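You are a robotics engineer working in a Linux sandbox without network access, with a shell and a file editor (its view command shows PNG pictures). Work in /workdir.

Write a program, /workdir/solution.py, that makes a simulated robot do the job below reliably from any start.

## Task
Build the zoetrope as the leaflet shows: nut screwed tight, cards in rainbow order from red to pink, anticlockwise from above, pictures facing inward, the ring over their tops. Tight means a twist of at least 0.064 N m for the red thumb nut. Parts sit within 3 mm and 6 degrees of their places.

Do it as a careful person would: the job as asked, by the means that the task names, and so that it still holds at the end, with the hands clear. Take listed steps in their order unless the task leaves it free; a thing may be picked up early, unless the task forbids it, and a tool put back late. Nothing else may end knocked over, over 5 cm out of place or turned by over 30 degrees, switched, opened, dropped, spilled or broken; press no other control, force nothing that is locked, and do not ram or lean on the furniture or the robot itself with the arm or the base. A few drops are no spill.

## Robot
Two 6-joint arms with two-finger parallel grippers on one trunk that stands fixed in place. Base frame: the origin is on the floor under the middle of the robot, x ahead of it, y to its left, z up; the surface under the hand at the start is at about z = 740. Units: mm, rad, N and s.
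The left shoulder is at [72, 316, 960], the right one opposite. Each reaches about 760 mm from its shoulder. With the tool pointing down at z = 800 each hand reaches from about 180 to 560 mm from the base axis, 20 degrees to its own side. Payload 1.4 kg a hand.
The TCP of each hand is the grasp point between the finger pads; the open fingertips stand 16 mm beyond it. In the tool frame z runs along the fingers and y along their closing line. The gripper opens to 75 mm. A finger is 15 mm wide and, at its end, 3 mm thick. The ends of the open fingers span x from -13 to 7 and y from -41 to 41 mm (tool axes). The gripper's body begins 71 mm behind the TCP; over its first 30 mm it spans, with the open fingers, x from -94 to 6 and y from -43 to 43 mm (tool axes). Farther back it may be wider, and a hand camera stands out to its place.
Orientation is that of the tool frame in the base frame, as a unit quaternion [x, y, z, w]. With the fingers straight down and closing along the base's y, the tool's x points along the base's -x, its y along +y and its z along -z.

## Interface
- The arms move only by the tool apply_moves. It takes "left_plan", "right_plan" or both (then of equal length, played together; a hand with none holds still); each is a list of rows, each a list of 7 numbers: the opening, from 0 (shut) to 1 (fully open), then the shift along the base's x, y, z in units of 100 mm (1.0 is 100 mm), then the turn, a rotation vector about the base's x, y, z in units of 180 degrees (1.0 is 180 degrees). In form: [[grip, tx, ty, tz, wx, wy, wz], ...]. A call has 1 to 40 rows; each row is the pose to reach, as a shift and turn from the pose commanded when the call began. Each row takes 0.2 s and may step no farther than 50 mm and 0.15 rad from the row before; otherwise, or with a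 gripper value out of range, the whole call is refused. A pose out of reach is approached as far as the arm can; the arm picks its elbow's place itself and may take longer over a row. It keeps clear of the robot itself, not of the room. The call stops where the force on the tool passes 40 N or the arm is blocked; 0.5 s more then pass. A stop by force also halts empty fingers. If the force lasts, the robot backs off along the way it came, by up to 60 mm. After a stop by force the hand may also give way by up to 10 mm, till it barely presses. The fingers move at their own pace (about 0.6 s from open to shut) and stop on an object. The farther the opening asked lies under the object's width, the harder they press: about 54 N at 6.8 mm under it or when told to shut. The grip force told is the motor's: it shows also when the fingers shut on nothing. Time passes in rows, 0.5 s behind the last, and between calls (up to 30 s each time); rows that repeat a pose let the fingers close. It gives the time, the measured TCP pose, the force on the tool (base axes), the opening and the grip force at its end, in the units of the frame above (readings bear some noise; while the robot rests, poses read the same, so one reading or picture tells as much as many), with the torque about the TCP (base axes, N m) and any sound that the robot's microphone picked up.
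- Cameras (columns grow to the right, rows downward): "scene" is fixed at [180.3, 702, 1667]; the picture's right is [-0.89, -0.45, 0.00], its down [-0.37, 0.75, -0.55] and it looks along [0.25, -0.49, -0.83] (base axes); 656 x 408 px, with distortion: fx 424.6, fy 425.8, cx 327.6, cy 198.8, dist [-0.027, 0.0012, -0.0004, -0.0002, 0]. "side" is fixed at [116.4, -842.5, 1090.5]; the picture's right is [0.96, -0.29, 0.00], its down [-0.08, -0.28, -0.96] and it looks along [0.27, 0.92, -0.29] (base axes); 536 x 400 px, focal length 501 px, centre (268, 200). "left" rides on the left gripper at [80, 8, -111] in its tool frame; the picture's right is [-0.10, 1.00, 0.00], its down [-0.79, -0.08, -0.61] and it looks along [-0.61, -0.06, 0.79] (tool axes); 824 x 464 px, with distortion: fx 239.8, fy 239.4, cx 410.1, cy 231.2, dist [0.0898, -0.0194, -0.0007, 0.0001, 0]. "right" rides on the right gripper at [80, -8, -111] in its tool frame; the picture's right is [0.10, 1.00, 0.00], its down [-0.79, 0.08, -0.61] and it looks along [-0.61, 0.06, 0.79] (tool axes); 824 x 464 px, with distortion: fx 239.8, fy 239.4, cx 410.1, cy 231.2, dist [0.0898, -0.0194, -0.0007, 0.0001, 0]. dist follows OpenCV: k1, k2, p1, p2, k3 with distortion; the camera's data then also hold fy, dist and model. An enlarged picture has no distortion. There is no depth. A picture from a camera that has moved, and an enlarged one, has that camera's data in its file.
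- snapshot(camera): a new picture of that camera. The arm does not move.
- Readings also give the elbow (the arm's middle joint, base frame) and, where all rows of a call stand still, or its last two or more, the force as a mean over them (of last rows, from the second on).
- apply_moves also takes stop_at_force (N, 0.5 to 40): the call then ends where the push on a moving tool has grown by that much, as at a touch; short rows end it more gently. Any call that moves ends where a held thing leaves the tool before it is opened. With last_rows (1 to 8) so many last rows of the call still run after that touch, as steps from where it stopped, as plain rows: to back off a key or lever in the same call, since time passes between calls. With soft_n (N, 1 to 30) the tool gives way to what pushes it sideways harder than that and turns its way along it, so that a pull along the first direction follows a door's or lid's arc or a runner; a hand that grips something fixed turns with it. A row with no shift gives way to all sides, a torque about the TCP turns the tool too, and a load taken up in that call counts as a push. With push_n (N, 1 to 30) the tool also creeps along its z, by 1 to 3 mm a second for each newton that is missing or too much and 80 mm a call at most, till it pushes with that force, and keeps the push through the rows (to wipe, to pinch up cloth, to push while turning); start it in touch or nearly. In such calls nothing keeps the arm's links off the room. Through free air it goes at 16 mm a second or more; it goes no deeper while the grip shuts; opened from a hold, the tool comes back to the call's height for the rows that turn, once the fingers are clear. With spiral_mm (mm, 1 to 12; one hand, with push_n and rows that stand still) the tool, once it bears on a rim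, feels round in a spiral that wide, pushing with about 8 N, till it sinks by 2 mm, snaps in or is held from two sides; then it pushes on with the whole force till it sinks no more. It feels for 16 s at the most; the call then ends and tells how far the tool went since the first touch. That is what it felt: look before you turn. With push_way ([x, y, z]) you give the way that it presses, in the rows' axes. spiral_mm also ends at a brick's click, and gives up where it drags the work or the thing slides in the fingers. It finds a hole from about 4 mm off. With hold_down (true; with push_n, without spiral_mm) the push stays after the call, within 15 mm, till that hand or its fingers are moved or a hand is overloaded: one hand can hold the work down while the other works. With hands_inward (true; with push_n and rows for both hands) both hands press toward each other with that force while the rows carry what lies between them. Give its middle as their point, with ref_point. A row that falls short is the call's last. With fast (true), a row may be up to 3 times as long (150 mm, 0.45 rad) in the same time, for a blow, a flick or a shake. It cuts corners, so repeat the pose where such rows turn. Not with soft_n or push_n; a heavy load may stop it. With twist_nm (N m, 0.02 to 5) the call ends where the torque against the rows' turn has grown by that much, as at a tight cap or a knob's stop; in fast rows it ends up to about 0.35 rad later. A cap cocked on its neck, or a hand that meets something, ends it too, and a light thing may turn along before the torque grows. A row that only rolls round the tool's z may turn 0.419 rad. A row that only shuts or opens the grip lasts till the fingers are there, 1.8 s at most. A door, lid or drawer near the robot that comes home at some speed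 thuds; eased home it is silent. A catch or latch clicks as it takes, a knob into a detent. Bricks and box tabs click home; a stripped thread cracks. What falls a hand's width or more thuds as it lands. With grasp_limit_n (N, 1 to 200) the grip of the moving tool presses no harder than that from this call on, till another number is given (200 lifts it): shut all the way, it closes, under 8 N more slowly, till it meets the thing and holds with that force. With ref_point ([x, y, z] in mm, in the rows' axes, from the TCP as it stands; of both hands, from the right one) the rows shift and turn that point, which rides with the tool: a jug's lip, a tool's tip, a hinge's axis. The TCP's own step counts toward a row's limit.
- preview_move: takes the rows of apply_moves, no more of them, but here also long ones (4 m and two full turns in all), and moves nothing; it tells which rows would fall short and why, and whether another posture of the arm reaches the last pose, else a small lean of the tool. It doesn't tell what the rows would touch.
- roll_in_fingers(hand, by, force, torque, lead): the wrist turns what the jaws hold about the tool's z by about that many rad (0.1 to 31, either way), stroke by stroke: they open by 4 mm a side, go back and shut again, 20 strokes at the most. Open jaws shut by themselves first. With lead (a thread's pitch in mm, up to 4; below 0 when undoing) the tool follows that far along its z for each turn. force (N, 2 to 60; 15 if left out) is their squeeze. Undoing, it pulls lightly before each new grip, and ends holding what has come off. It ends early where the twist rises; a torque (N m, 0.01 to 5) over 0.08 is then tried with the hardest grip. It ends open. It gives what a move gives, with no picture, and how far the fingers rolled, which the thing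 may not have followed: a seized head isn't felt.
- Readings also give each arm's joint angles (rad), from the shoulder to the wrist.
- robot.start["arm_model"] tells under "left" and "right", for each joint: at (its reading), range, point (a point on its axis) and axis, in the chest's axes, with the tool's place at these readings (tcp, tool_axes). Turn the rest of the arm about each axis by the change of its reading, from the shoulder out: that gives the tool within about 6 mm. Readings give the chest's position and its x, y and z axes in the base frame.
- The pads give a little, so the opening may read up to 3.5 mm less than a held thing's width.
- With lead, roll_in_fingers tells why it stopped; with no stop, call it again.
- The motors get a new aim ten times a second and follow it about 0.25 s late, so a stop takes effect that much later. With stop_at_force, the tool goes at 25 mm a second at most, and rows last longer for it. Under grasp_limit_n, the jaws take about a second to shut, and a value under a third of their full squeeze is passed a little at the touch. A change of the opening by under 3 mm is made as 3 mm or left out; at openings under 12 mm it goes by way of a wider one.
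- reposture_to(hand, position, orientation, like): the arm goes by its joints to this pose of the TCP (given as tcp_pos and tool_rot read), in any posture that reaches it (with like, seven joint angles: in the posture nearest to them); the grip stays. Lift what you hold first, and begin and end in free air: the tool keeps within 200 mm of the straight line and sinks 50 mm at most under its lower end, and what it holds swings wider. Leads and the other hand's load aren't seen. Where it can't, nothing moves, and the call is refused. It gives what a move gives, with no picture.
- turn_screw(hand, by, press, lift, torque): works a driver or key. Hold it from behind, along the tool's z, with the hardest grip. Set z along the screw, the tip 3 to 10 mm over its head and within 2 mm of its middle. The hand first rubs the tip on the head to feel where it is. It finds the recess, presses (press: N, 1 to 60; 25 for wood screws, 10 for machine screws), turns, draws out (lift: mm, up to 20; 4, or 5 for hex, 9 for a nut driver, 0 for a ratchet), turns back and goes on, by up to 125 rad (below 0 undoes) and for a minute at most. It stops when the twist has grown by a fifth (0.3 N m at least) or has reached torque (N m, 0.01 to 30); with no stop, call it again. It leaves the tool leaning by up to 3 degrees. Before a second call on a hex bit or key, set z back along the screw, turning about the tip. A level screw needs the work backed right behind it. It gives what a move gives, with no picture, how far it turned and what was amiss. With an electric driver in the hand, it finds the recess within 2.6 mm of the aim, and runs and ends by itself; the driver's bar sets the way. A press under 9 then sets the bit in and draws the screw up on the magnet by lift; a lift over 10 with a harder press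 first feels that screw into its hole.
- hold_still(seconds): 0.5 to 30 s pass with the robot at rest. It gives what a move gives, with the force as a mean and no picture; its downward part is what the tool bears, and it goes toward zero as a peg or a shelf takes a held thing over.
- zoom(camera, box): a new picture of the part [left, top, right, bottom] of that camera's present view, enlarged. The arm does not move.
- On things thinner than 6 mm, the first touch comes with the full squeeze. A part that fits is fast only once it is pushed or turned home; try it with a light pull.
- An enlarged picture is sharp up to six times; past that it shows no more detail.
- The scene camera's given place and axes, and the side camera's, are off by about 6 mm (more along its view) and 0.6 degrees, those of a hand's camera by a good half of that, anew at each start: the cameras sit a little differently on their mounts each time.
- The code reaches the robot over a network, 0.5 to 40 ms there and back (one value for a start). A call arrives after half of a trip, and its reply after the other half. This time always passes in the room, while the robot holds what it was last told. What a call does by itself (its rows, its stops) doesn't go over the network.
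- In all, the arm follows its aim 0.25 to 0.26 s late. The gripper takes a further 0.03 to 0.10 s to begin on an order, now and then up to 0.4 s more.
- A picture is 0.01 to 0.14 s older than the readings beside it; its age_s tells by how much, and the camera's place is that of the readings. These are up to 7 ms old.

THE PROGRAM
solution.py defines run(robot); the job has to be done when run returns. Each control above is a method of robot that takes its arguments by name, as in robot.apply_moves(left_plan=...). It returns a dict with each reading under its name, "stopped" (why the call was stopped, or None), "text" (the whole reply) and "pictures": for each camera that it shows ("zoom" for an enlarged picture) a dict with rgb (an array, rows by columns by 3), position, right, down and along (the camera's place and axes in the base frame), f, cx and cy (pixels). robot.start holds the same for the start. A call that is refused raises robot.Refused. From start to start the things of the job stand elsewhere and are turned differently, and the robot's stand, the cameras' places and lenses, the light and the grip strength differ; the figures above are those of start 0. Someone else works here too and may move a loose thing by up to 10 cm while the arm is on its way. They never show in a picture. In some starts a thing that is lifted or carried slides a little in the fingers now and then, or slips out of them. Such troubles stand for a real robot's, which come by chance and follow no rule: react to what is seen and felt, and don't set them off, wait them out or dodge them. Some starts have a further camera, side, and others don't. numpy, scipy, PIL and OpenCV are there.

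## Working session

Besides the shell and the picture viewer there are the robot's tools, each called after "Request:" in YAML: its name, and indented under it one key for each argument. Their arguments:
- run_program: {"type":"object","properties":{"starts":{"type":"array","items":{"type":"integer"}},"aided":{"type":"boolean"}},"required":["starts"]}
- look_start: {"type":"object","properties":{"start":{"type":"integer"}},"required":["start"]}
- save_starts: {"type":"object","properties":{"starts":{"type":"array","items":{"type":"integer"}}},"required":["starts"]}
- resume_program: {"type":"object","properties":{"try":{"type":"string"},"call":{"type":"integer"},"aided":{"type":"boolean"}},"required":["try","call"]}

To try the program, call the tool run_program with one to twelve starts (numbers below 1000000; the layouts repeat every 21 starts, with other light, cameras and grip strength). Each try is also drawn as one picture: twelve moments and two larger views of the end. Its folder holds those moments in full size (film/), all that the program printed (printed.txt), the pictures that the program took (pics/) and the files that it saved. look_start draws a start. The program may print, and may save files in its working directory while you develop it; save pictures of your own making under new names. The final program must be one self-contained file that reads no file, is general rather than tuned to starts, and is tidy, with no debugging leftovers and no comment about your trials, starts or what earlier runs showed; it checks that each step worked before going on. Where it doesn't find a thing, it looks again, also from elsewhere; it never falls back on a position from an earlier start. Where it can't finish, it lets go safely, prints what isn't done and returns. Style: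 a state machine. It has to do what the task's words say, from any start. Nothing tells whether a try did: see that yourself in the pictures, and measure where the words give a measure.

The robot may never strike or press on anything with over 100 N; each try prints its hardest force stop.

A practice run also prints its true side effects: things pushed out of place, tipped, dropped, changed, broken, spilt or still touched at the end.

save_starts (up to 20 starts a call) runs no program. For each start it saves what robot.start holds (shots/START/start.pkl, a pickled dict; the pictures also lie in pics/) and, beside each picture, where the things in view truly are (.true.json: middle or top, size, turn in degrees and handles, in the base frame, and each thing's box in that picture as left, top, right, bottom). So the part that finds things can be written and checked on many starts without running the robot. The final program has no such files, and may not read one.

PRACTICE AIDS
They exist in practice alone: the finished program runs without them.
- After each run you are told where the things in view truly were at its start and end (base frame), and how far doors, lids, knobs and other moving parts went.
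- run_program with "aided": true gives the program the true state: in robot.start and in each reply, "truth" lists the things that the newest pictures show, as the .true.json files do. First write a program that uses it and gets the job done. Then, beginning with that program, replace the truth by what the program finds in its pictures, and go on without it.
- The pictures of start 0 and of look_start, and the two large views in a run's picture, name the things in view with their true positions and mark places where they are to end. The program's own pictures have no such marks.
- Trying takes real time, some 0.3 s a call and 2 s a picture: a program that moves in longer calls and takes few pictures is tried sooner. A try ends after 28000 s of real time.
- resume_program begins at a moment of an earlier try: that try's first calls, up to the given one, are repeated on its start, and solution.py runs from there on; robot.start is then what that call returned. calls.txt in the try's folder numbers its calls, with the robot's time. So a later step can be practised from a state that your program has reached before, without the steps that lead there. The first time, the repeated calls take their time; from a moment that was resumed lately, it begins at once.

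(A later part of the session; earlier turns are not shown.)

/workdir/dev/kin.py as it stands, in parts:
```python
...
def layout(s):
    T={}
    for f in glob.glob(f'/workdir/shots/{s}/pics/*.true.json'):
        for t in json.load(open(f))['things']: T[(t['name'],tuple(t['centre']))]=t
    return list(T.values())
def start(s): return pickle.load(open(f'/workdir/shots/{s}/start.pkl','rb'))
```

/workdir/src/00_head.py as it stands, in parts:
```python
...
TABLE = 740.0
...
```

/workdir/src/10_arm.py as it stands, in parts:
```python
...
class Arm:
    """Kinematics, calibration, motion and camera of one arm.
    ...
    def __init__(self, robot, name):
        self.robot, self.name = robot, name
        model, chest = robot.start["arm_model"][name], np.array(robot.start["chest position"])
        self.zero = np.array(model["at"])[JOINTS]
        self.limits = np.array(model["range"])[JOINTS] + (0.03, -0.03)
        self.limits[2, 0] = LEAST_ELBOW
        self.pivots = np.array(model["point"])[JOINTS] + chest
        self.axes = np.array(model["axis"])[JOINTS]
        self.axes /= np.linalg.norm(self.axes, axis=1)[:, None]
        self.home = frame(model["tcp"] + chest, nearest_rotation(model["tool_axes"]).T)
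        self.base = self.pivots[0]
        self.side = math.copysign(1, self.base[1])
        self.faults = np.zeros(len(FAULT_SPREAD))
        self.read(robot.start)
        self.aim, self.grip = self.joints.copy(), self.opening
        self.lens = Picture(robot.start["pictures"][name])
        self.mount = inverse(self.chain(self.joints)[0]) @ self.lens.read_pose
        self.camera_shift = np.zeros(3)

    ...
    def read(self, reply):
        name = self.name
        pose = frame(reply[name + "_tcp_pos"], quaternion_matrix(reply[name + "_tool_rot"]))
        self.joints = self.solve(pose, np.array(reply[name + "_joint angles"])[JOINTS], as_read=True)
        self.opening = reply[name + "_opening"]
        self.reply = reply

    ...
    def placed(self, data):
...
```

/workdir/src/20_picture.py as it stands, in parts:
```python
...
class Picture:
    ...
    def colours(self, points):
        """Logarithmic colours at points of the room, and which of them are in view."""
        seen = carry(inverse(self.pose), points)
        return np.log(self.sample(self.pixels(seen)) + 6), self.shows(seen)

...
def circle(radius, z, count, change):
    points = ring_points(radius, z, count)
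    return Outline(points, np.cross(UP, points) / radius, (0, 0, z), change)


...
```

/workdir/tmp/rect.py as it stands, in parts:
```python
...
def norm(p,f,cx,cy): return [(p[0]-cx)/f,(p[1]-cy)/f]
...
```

View /workdir/tmp/m.png

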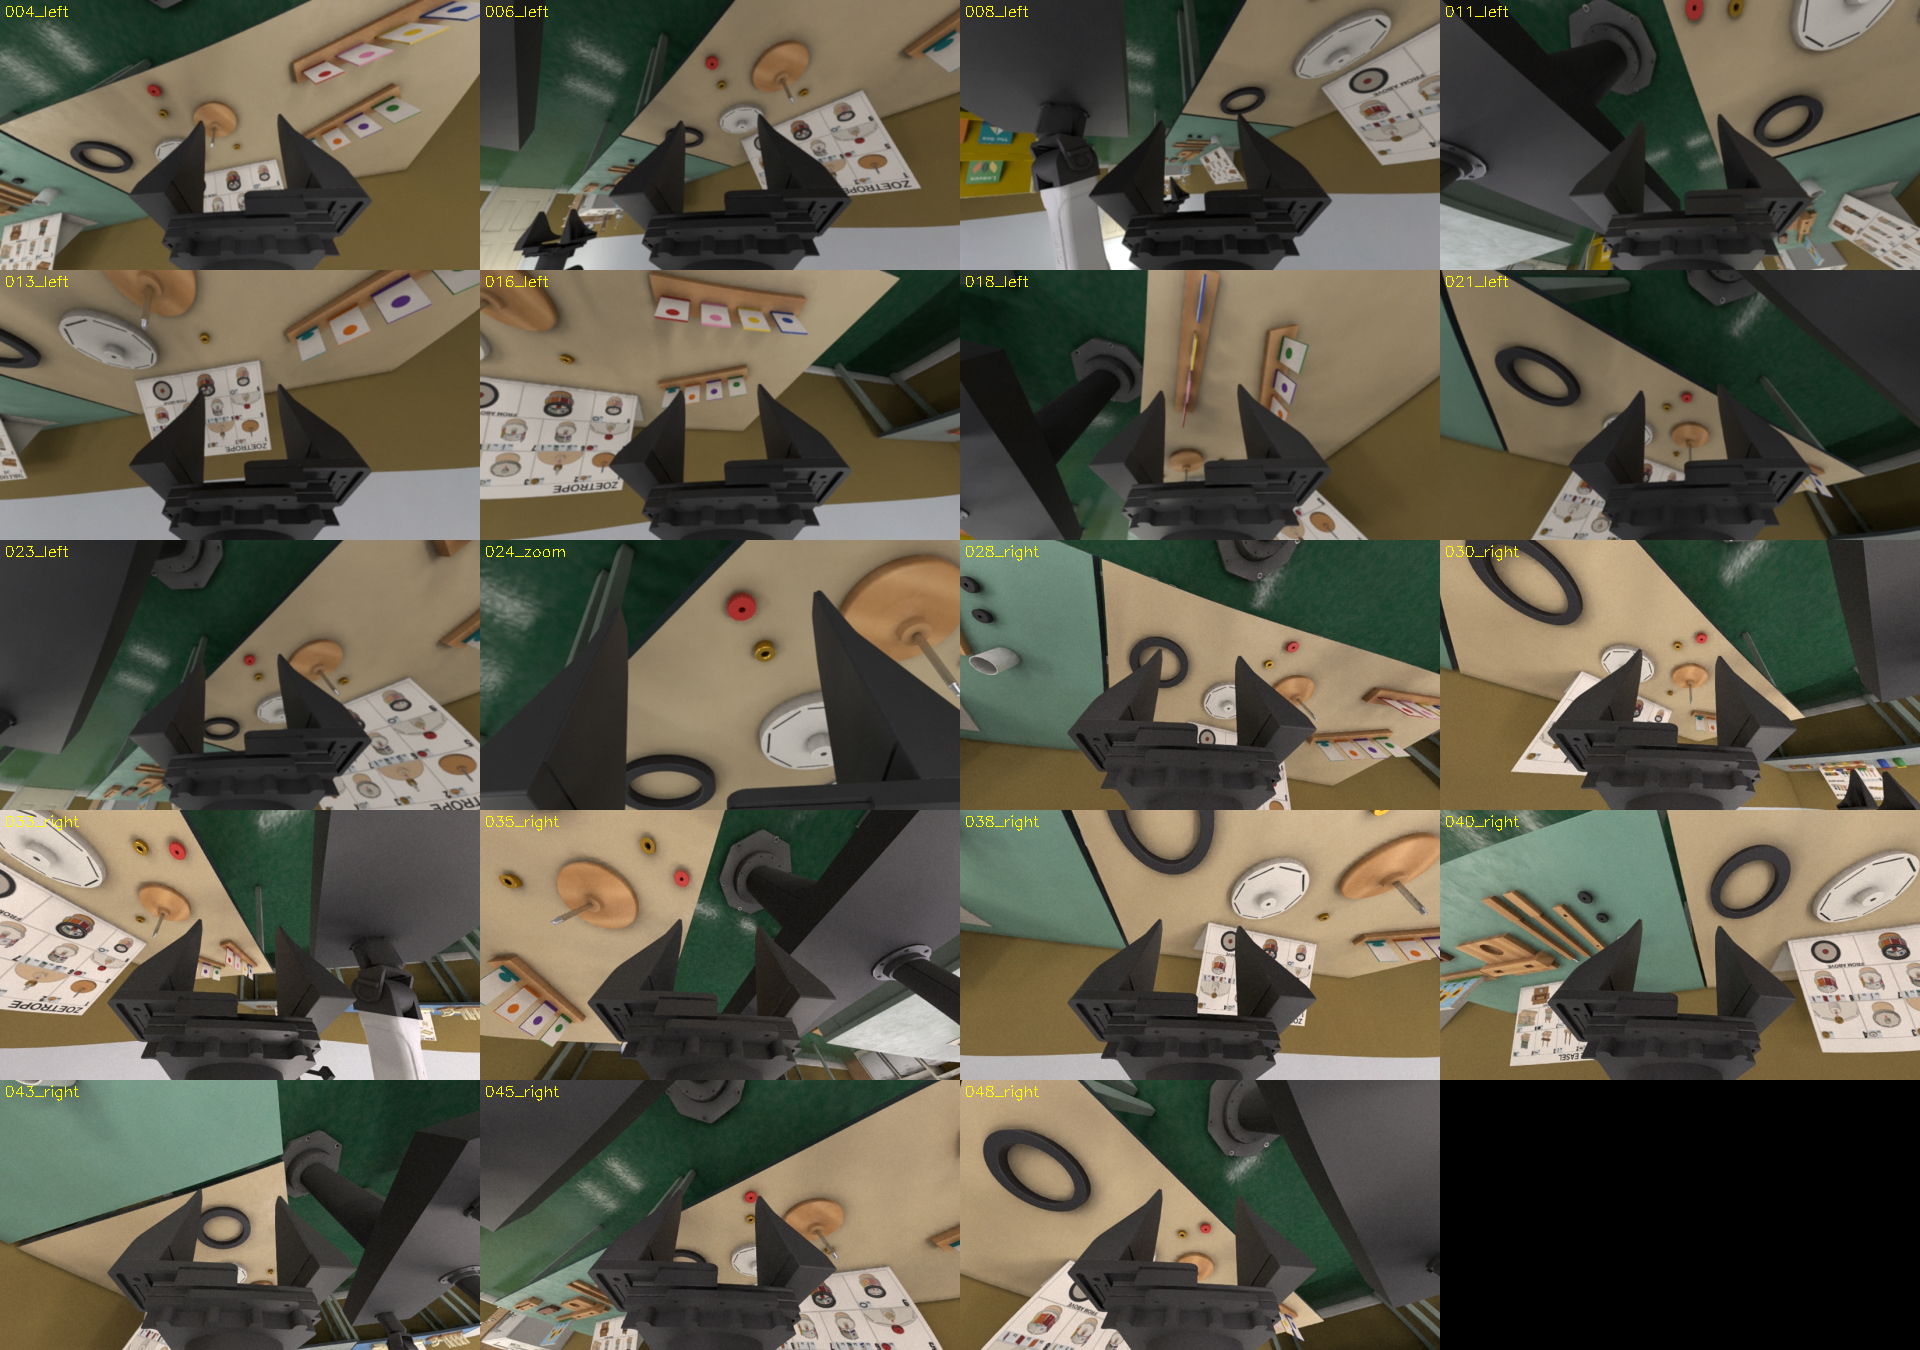

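```bash
cd /workdir && cat > dev/off.py <<'E'
"""offline harness: loads src and a recorded run"""
import sys,glob,pickle,os,json,time,numpy as np,cv2
sys.path.insert(0,'/workdir/dev')
from kin import layout
for _f in sorted(glob.glob('/workdir/src/*.py')):
    exec(compile(open(_f).read(),_f,'exec'),globals())
np.set_printoptions(precision=2,suppress=True,linewidth=170)
class Fake:
    def __init__(s,st): s.start=st
def load(d):
    st,log=pickle.load(open(d+'/calls.pkl','rb'))
    r=Fake(st); arms={n:Arm(r,n) for n in('left','right')}
    pics={}
    for i,(name,kw,rep) in enumerate(log):
        if 'left_tcp_pos' in rep:
            for a in arms.values():
                if name not in('zoom','snapshot') : a.read(rep)
        if name in('zoom','snapshot') and kw['camera'] in arms:
            key='zoom' if name=='zoom' else kw['camera']
            f=d+'/pics/%03d_%s.png'%(i+1,key)
            if not os.path.exists(f): continue
            data=dict(rep['pictures'][key]); data['rgb']=cv2.imread(f)[...,::-1]
            p=arms[kw['camera']].placed(data); p.n=i+1; p.zoom=name=='zoom'; pics[i+1]=p
    return arms,pics,log
def truth(s):
    out={}
    for t in layout(s%21): out.setdefault(t['name'],[]).append(t)
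    return out
E
cat > tmp/o1.py <<'E'
exec(open('/workdir/dev/off.py').read())
xs=np.arange(220,880,3.);ys=np.arange(-560,800,3.)
G=np.stack(np.broadcast_arrays(xs[:,None],ys[None],748.),-1)
s=int(sys.argv[1])
arms,pics,log=load('runs/009_start%d'%s)
ims=[]
for n,p in pics.items():
    if p.zoom: continue
    t=time.time(); c,sh=p.colours(G); dt=time.time()-t
    im=(np.exp(c)-6)*sh[...,None]
    im=np.ascontiguousarray(im[::-1,::-1]).astype(np.uint8)
    for k,v in truth(s).items():
        for t in v:
            if 'card' in k and 'rack' not in k: continue
            cv2.circle(im,(int((ys[-1]-t['centre'][1])/3),int((xs[-1]-t['centre'][0])/3)),2,(255,0,255),-1)
    cv2.putText(im,str(n),(3,14),0,.5,(255,255,0)); ims.append(im)
print(dt)
while len(ims)%4: ims.append(ims[0]*0)
cv2.imwrite('tmp/m.png',np.vstack([np.hstack(ims[i:i+4]) for i in range(0,len(ims),4)])[...,::-1])
E
python3 tmp/o1.py 13
```

```text
0.03713488578796387
```

View /workdir/tmp/m.png

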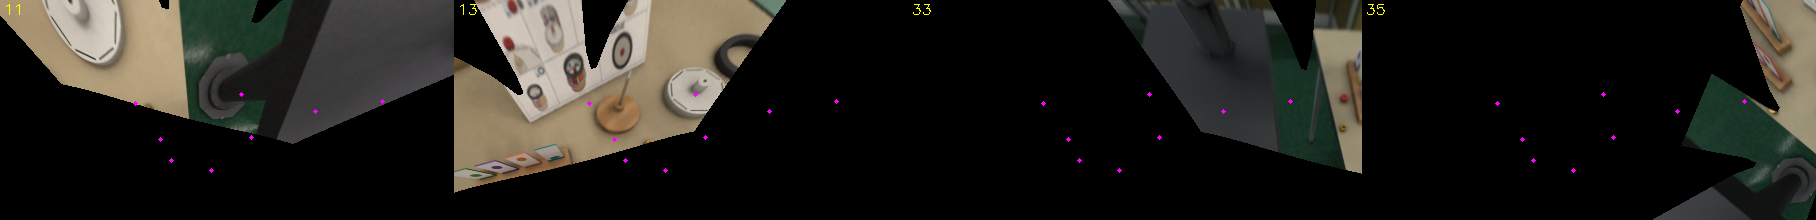

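```bash
cd /workdir && head -30 runs/009_start13/calls.txt | cut -c1-150; ls runs/009_start13/pics | grep png | tr '\n' ' '; cat runs/009_start13/pics/004_left.json
```

```text
1 3.6 s apply_moves
2 6.1 s apply_moves
3 6.1 s snapshot
4 7.8 s apply_moves
5 7.8 s snapshot
6 9.6 s apply_moves
7 9.6 s snapshot
8 12.1 s apply_moves
9 12.1 s snapshot
10 16.7 s apply_moves
11 16.7 s snapshot
12 18.8 s apply_moves
13 18.8 s snapshot
14 22.8 s apply_moves
15 22.8 s snapshot
16 27.3 s apply_moves
17 27.3 s snapshot
18 30.8 s apply_moves
19 30.9 s snapshot
20 30.9 s zoom
21 34.8 s apply_moves
22 37.5 s apply_moves
23 37.5 s snapshot
24 39.3 s apply_moves
25 39.3 s snapshot
26 41.0 s apply_moves
27 41.0 s snapshot
28 43.5 s apply_moves
29 43.5 s snapshot
30 48.1 s apply_moves
000_left.png 000_right.png 000_scene.png 000_side.png 004_left.png 006_left.png 008_left.png 011_left.png 013_left.png 016_left.png 018_left.png 021_left.png 023_left.png 024_zoom.png 028_right.png 030_right.png 033_right.png 035_right.png 038_right.png 040_right.png 043_right.png 045_right.png 048_right.png 049_zoom.png {"position": [304.8, 258.3, 1095.8], "right": [0.3023, 0.9532, -0.0035], "down": [0.7507, -0.2358, 0.617], "along": [0.5873, -0.1891, -0.787], "f": 239.8, "cx": 410.1, "cy": 231.2, "fy": 239.4, "dist": [0.0898, -0.0194, -0.0007, 0.0001, 0], "model": "radial", "age_s": 0.018}
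```

```bash
cd /workdir && python3 - <<'E'
s=open('dev/off.py').read()
s=s.replace("    pics={}\n","    pics={}; files=[f for f in sorted(glob.glob(d+'/pics/*.png'),key=lambda f:int(os.path.basename(f).split('_')[0])) if not os.path.basename(f).startswith('000_')]\n")
s=s.replace("""        if name in('zoom','snapshot') and kw['camera'] in arms:
""","""        if name in('zoom','snapshot'): f=files.pop(0)
        if name in('zoom','snapshot') and kw['camera'] in arms:
""").replace("""            f=d+'/pics/%03d_%s.png'%(i+1,key)
            if not os.path.exists(f): continue
""","")
open('dev/off.py','w').write(s)
E
python3 tmp/o1.py 13
```

```text
0.03462624549865723
```

View /workdir/tmp/m.png

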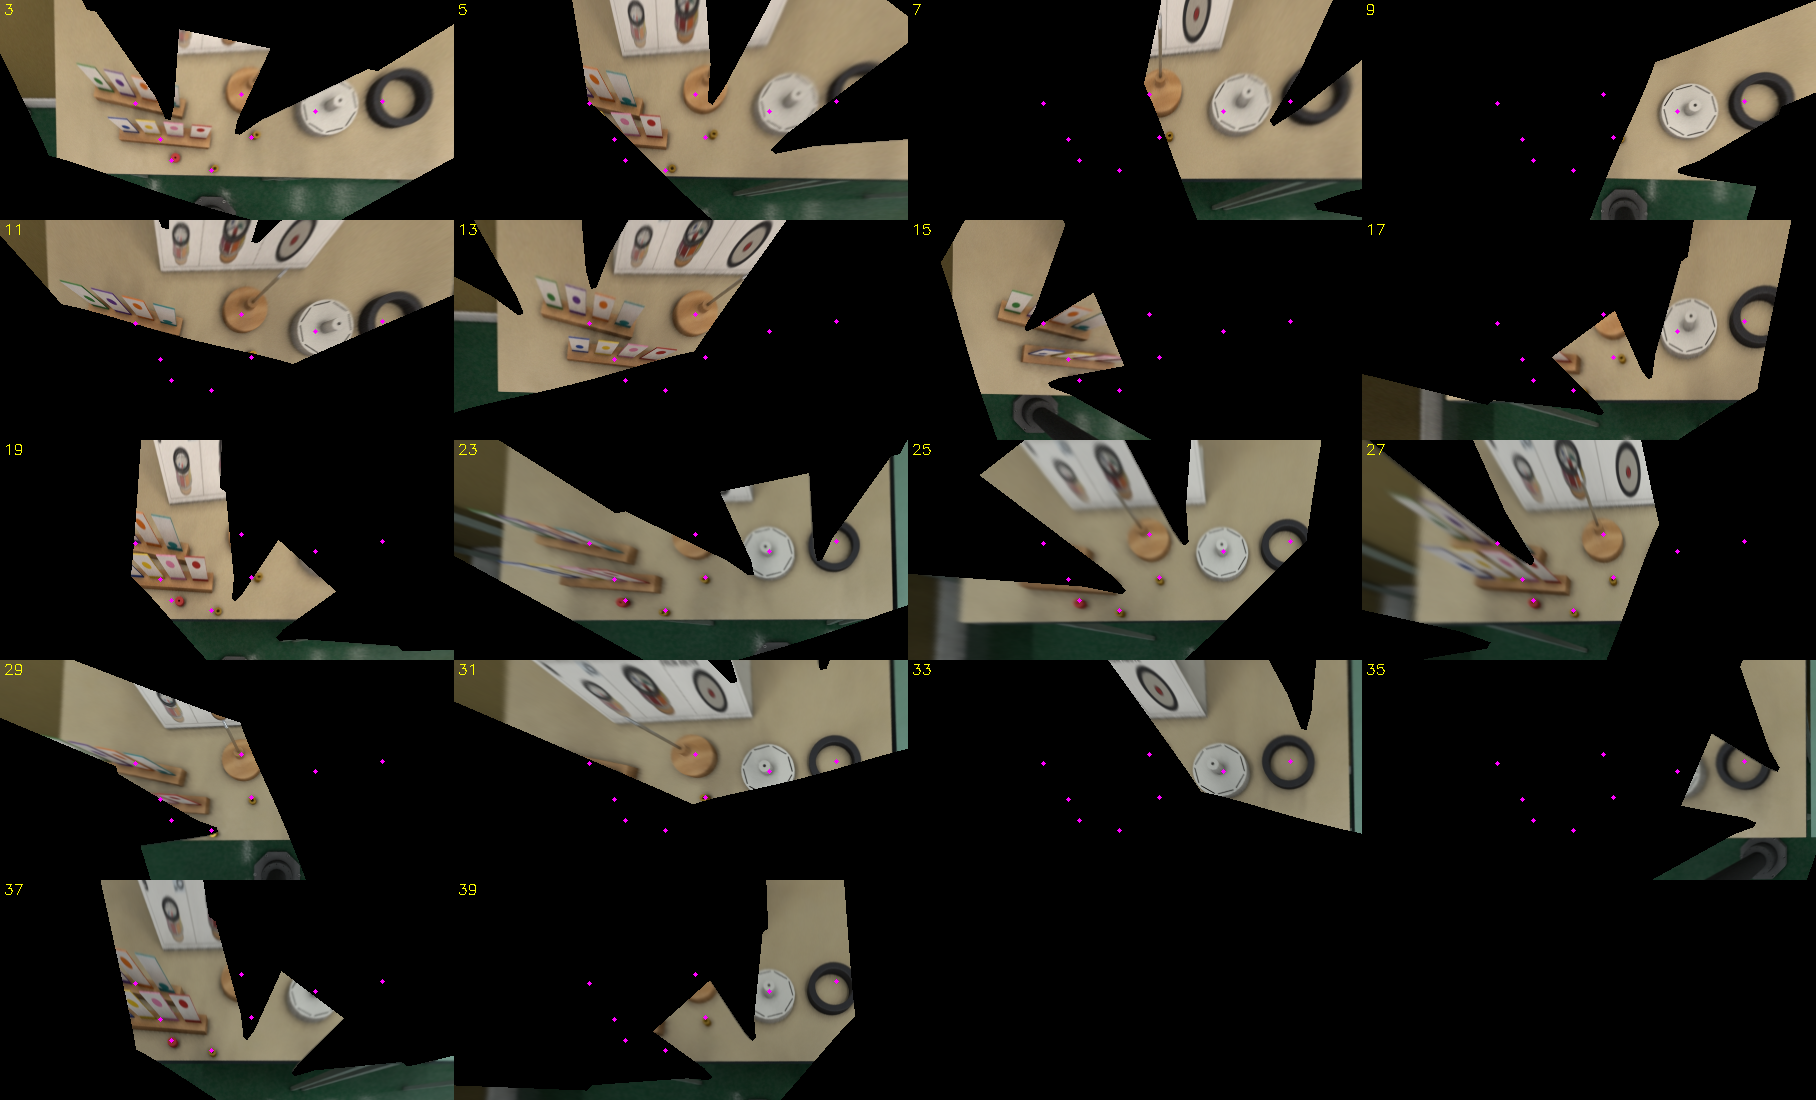

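```bash
cd /workdir && cat > tmp/o2.py <<'E'
exec(open('/workdir/dev/off.py').read())
xs=np.arange(320,640,6.);ys=np.arange(-400,650,6.)
G=np.stack(np.broadcast_arrays(xs[:,None],ys[None],748.),-1)
M=np.array([[1,-1,0],[0,1,-1],[1/3,1/3,1/3]])
for s in(0,3,11,13,17,18):
    arms,pics,log=load('runs/009_start%d'%s)
    for a in arms.values():
        out=[]
        for n,p in pics.items():
            if p.zoom or p.arm is not a: continue
            c,sh=p.colours(G); t=c[sh]@M.T
            cen=np.array([.11,.31])
            for w in(.2,.15,.1,.07,.05,.05):
                W=np.exp(-.5*((t[:,:2]-cen)**2).sum(1)/w**2); cen=W@t[:,:2]/W.sum()
            sel=W>.3
            out.append([*cen,np.median(t[sel,2]),*t[sel].std(0)])
        out=np.array(out); print(s,a.name,'mean',out.mean(0).round(3),'sd',out.std(0)[:3].round(3))
E
python3 tmp/o2.py
```

```text
0 left mean [0.1  0.28 4.71 0.01 0.01 0.17] sd [0.   0.   0.08]
0 right mean [0.09 0.26 4.66 0.01 0.01 0.12] sd [0.   0.   0.07]
3 left mean [0.15 0.27 4.88 0.01 0.01 0.14] sd [0.   0.   0.06]
3 right mean [0.09 0.23 4.87 0.01 0.01 0.12] sd [0.   0.01 0.05]
11 left mean [0.13 0.24 4.91 0.01 0.01 0.14] sd [0.   0.01 0.05]
11 right mean [0.15 0.25 4.94 0.01 0.01 0.14] sd [0.   0.01 0.05]
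13 left mean [0.12 0.23 5.   0.01 0.01 0.15] sd [0.   0.01 0.05]
13 right mean [0.06 0.2  4.88 0.01 0.01 0.14] sd [0.   0.01 0.04]
17 left mean [0.11 0.22 4.62 0.01 0.01 0.13] sd [0.   0.   0.06]
17 right mean [0.13 0.22 4.9  0.01 0.01 0.14] sd [0.   0.01 0.04]
18 left mean [0.05 0.18 5.02 0.01 0.01 0.15] sd [0.   0.01 0.06]
18 right mean [0.07 0.19 4.93 0.01 0.01 0.14] sd [0.   0.01 0.04]
```

```bash
cd /workdir && cat > src/30_chart.py <<'E'
# ---------------------------------------------------------------- finding things by colour

CELL = 3.0
GRID = np.stack(np.broadcast_arrays(np.arange(240, 830, CELL)[:, None], np.arange(-560, 800, CELL), TABLE + 8), -1)
# From logarithms of red, green and blue to a tone: red over green, green over blue, brightness.
TO_TONE = np.array([[1, -1, 0], [0, 1, -1], [1 / 3, 1 / 3, 1 / 3]]).T
# Tones of the materials against the table's: lower and upper bounds.
MATERIALS = {
    "table": ((-0.05, -0.09, -0.8), (0.06, 0.09, 0.5)),
    "wood": ((0.14, 0.10, -0.8), (0.42, 0.48, 0.6)),
    "brass": ((0.04, 0.42, -1.6), (0.42, 2.5, 0.6)),
    "red": ((0.55, -0.6, -1.6), (2.5, 0.2, 0.5)),
    "white": ((-0.2, -0.36, -0.6), (-0.05, -0.13, 0.9)),
    "black": ((-0.25, -0.55, -3.0), (0.02, -0.12, -0.65)),
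}


def table_tone(tones, start):
    """The commonest tone near a first guess."""
    centre = np.array(start[:2])
    for width in (0.15, 0.1, 0.06, 0.04, 0.03):
        weights = np.exp(-0.5 * ((tones[:, :2] - centre) ** 2).sum(1) / width ** 2) + 1e-12
        centre = weights @ tones[:, :2] / weights.sum()
    return np.r_[centre, np.percentile(tones[weights >= 0.5 * weights.max(), 2], 60)]


def is_made_of(material, tones):
    low, high = MATERIALS[material]
    return ((tones > low) & (tones < high)).all(-1)


def annulus(inner, outer):
    span = np.arange(-math.ceil(outer / CELL), math.ceil(outer / CELL) + 1) * CELL
    radii = np.hypot(span[:, None], span)
    return ((radii >= inner) & (radii <= outer)).astype(np.float32)


def peaks(score, least, spacing):
    """Places and heights of the highest separate peaks."""
    score, found = score.copy(), []
    while score.max() > least and len(found) < 6:
        place = GRID[np.unravel_index(score.argmax(), score.shape)]
        distances = np.linalg.norm(GRID - place, axis=-1)
        top = (distances < spacing / 2) & (score > 0.92 * score.max())
        found.append((GRID[top].mean(0), float(score.max())))
        score[distances < spacing] = 0
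    return found


class Chart:
    """A picture laid flat on the table, sorted by material."""

    def __init__(self, picture):
        colours, self.shown = picture.colours(GRID)
        self.tones = colours @ TO_TONE
        middle = self.shown & (GRID[..., 0] > 320) & (GRID[..., 0] < 640)
        self.picture = picture
        if middle.sum() > 300:
            picture.arm.table_tone = table_tone(self.tones[middle][::3], picture.arm.table_tone)
        self.tones -= picture.arm.table_tone

    def share(self, material, kernel):
        """The material's share under a kernel, and how much of the kernel is in view."""
        kernel = kernel / kernel.sum()
        matter = (is_made_of(material, self.tones) & self.shown).astype(np.float32)
        total, seen = (cv2.filter2D(m, -1, kernel, borderType=cv2.BORDER_CONSTANT)
                       for m in (matter, self.shown.astype(np.float32)))
        return total / np.maximum(seen, 0.05), seen

    def find(self, material, inner, outer, least=0.3):
        """Where a disc or ring of a material lies on the bare table."""
        inside, seen = self.share(material, annulus(inner, outer))
        around, around_seen = self.share("table", annulus(outer + 12, outer + 24))
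        beyond = self.share(material, annulus(outer + 2, outer + 14))[0]
        score = (inside - beyond) * np.clip(around / 0.6, 0, 1) ** 2
        score *= np.clip(seen / 0.7, 0, 1) * np.clip(around_seen / 0.5, 0, 1)
        return peaks(score, least, max(24.0, 1.5 * outer))
E
sed -i 's/        self.camera_shift = np.zeros(3)/        self.camera_shift = np.zeros(3)\n        self.table_tone = np.array([0.1, 0.24, 4.9])/' src/10_arm.py
cat > tmp/o3.py <<'E'
exec(open('/workdir/dev/off.py').read())
s=int(sys.argv[1])
arms,pics,log=load('runs/009_start%d'%s)
COL=dict(table=(90,90,60),wood=(220,130,40),brass=(255,255,0),red=(255,0,0),white=(255,255,255),black=(0,0,200))
K=dict(stand=('wood',0,62),turntable=('white',0,77),ring=('black',57,80),collar=('brass',3,11),nut=('red',0,14))
ims=[]
for n,p in pics.items():
    if p.zoom: continue
    t=time.time(); c=Chart(p); im=np.zeros(GRID.shape,np.uint8); im[c.shown]=30
    for m,col in COL.items(): im[is_made_of(m,c.tones)&c.shown]=col
    im=np.ascontiguousarray(im[::-1,::-1])
    for k,a in K.items():
        for P,sc in c.find(*a,least=.2):
            u=(int((GRID[0,-1,1]-P[1])/3),int((GRID[-1,0,0]-P[0])/3))
            cv2.circle(im,u,int(a[2]/3)+2,(0,255,0),1); cv2.putText(im,'%s%d'%(k[0],sc*100),(u[0]+4,u[1]-6),0,.4,(0,255,255))
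    cv2.putText(im,str(n),(3,14),0,.5,(255,255,0)); ims.append(im); dt=time.time()-t
print(dt)
while len(ims)%4: ims.append(ims[0]*0)
cv2.imwrite('tmp/m.png',np.vstack([np.hstack(ims[i:i+4]) for i in range(0,len(ims),4)])[...,::-1])
E
python3 tmp/o3.py 13
```

```text
0.18021464347839355
```

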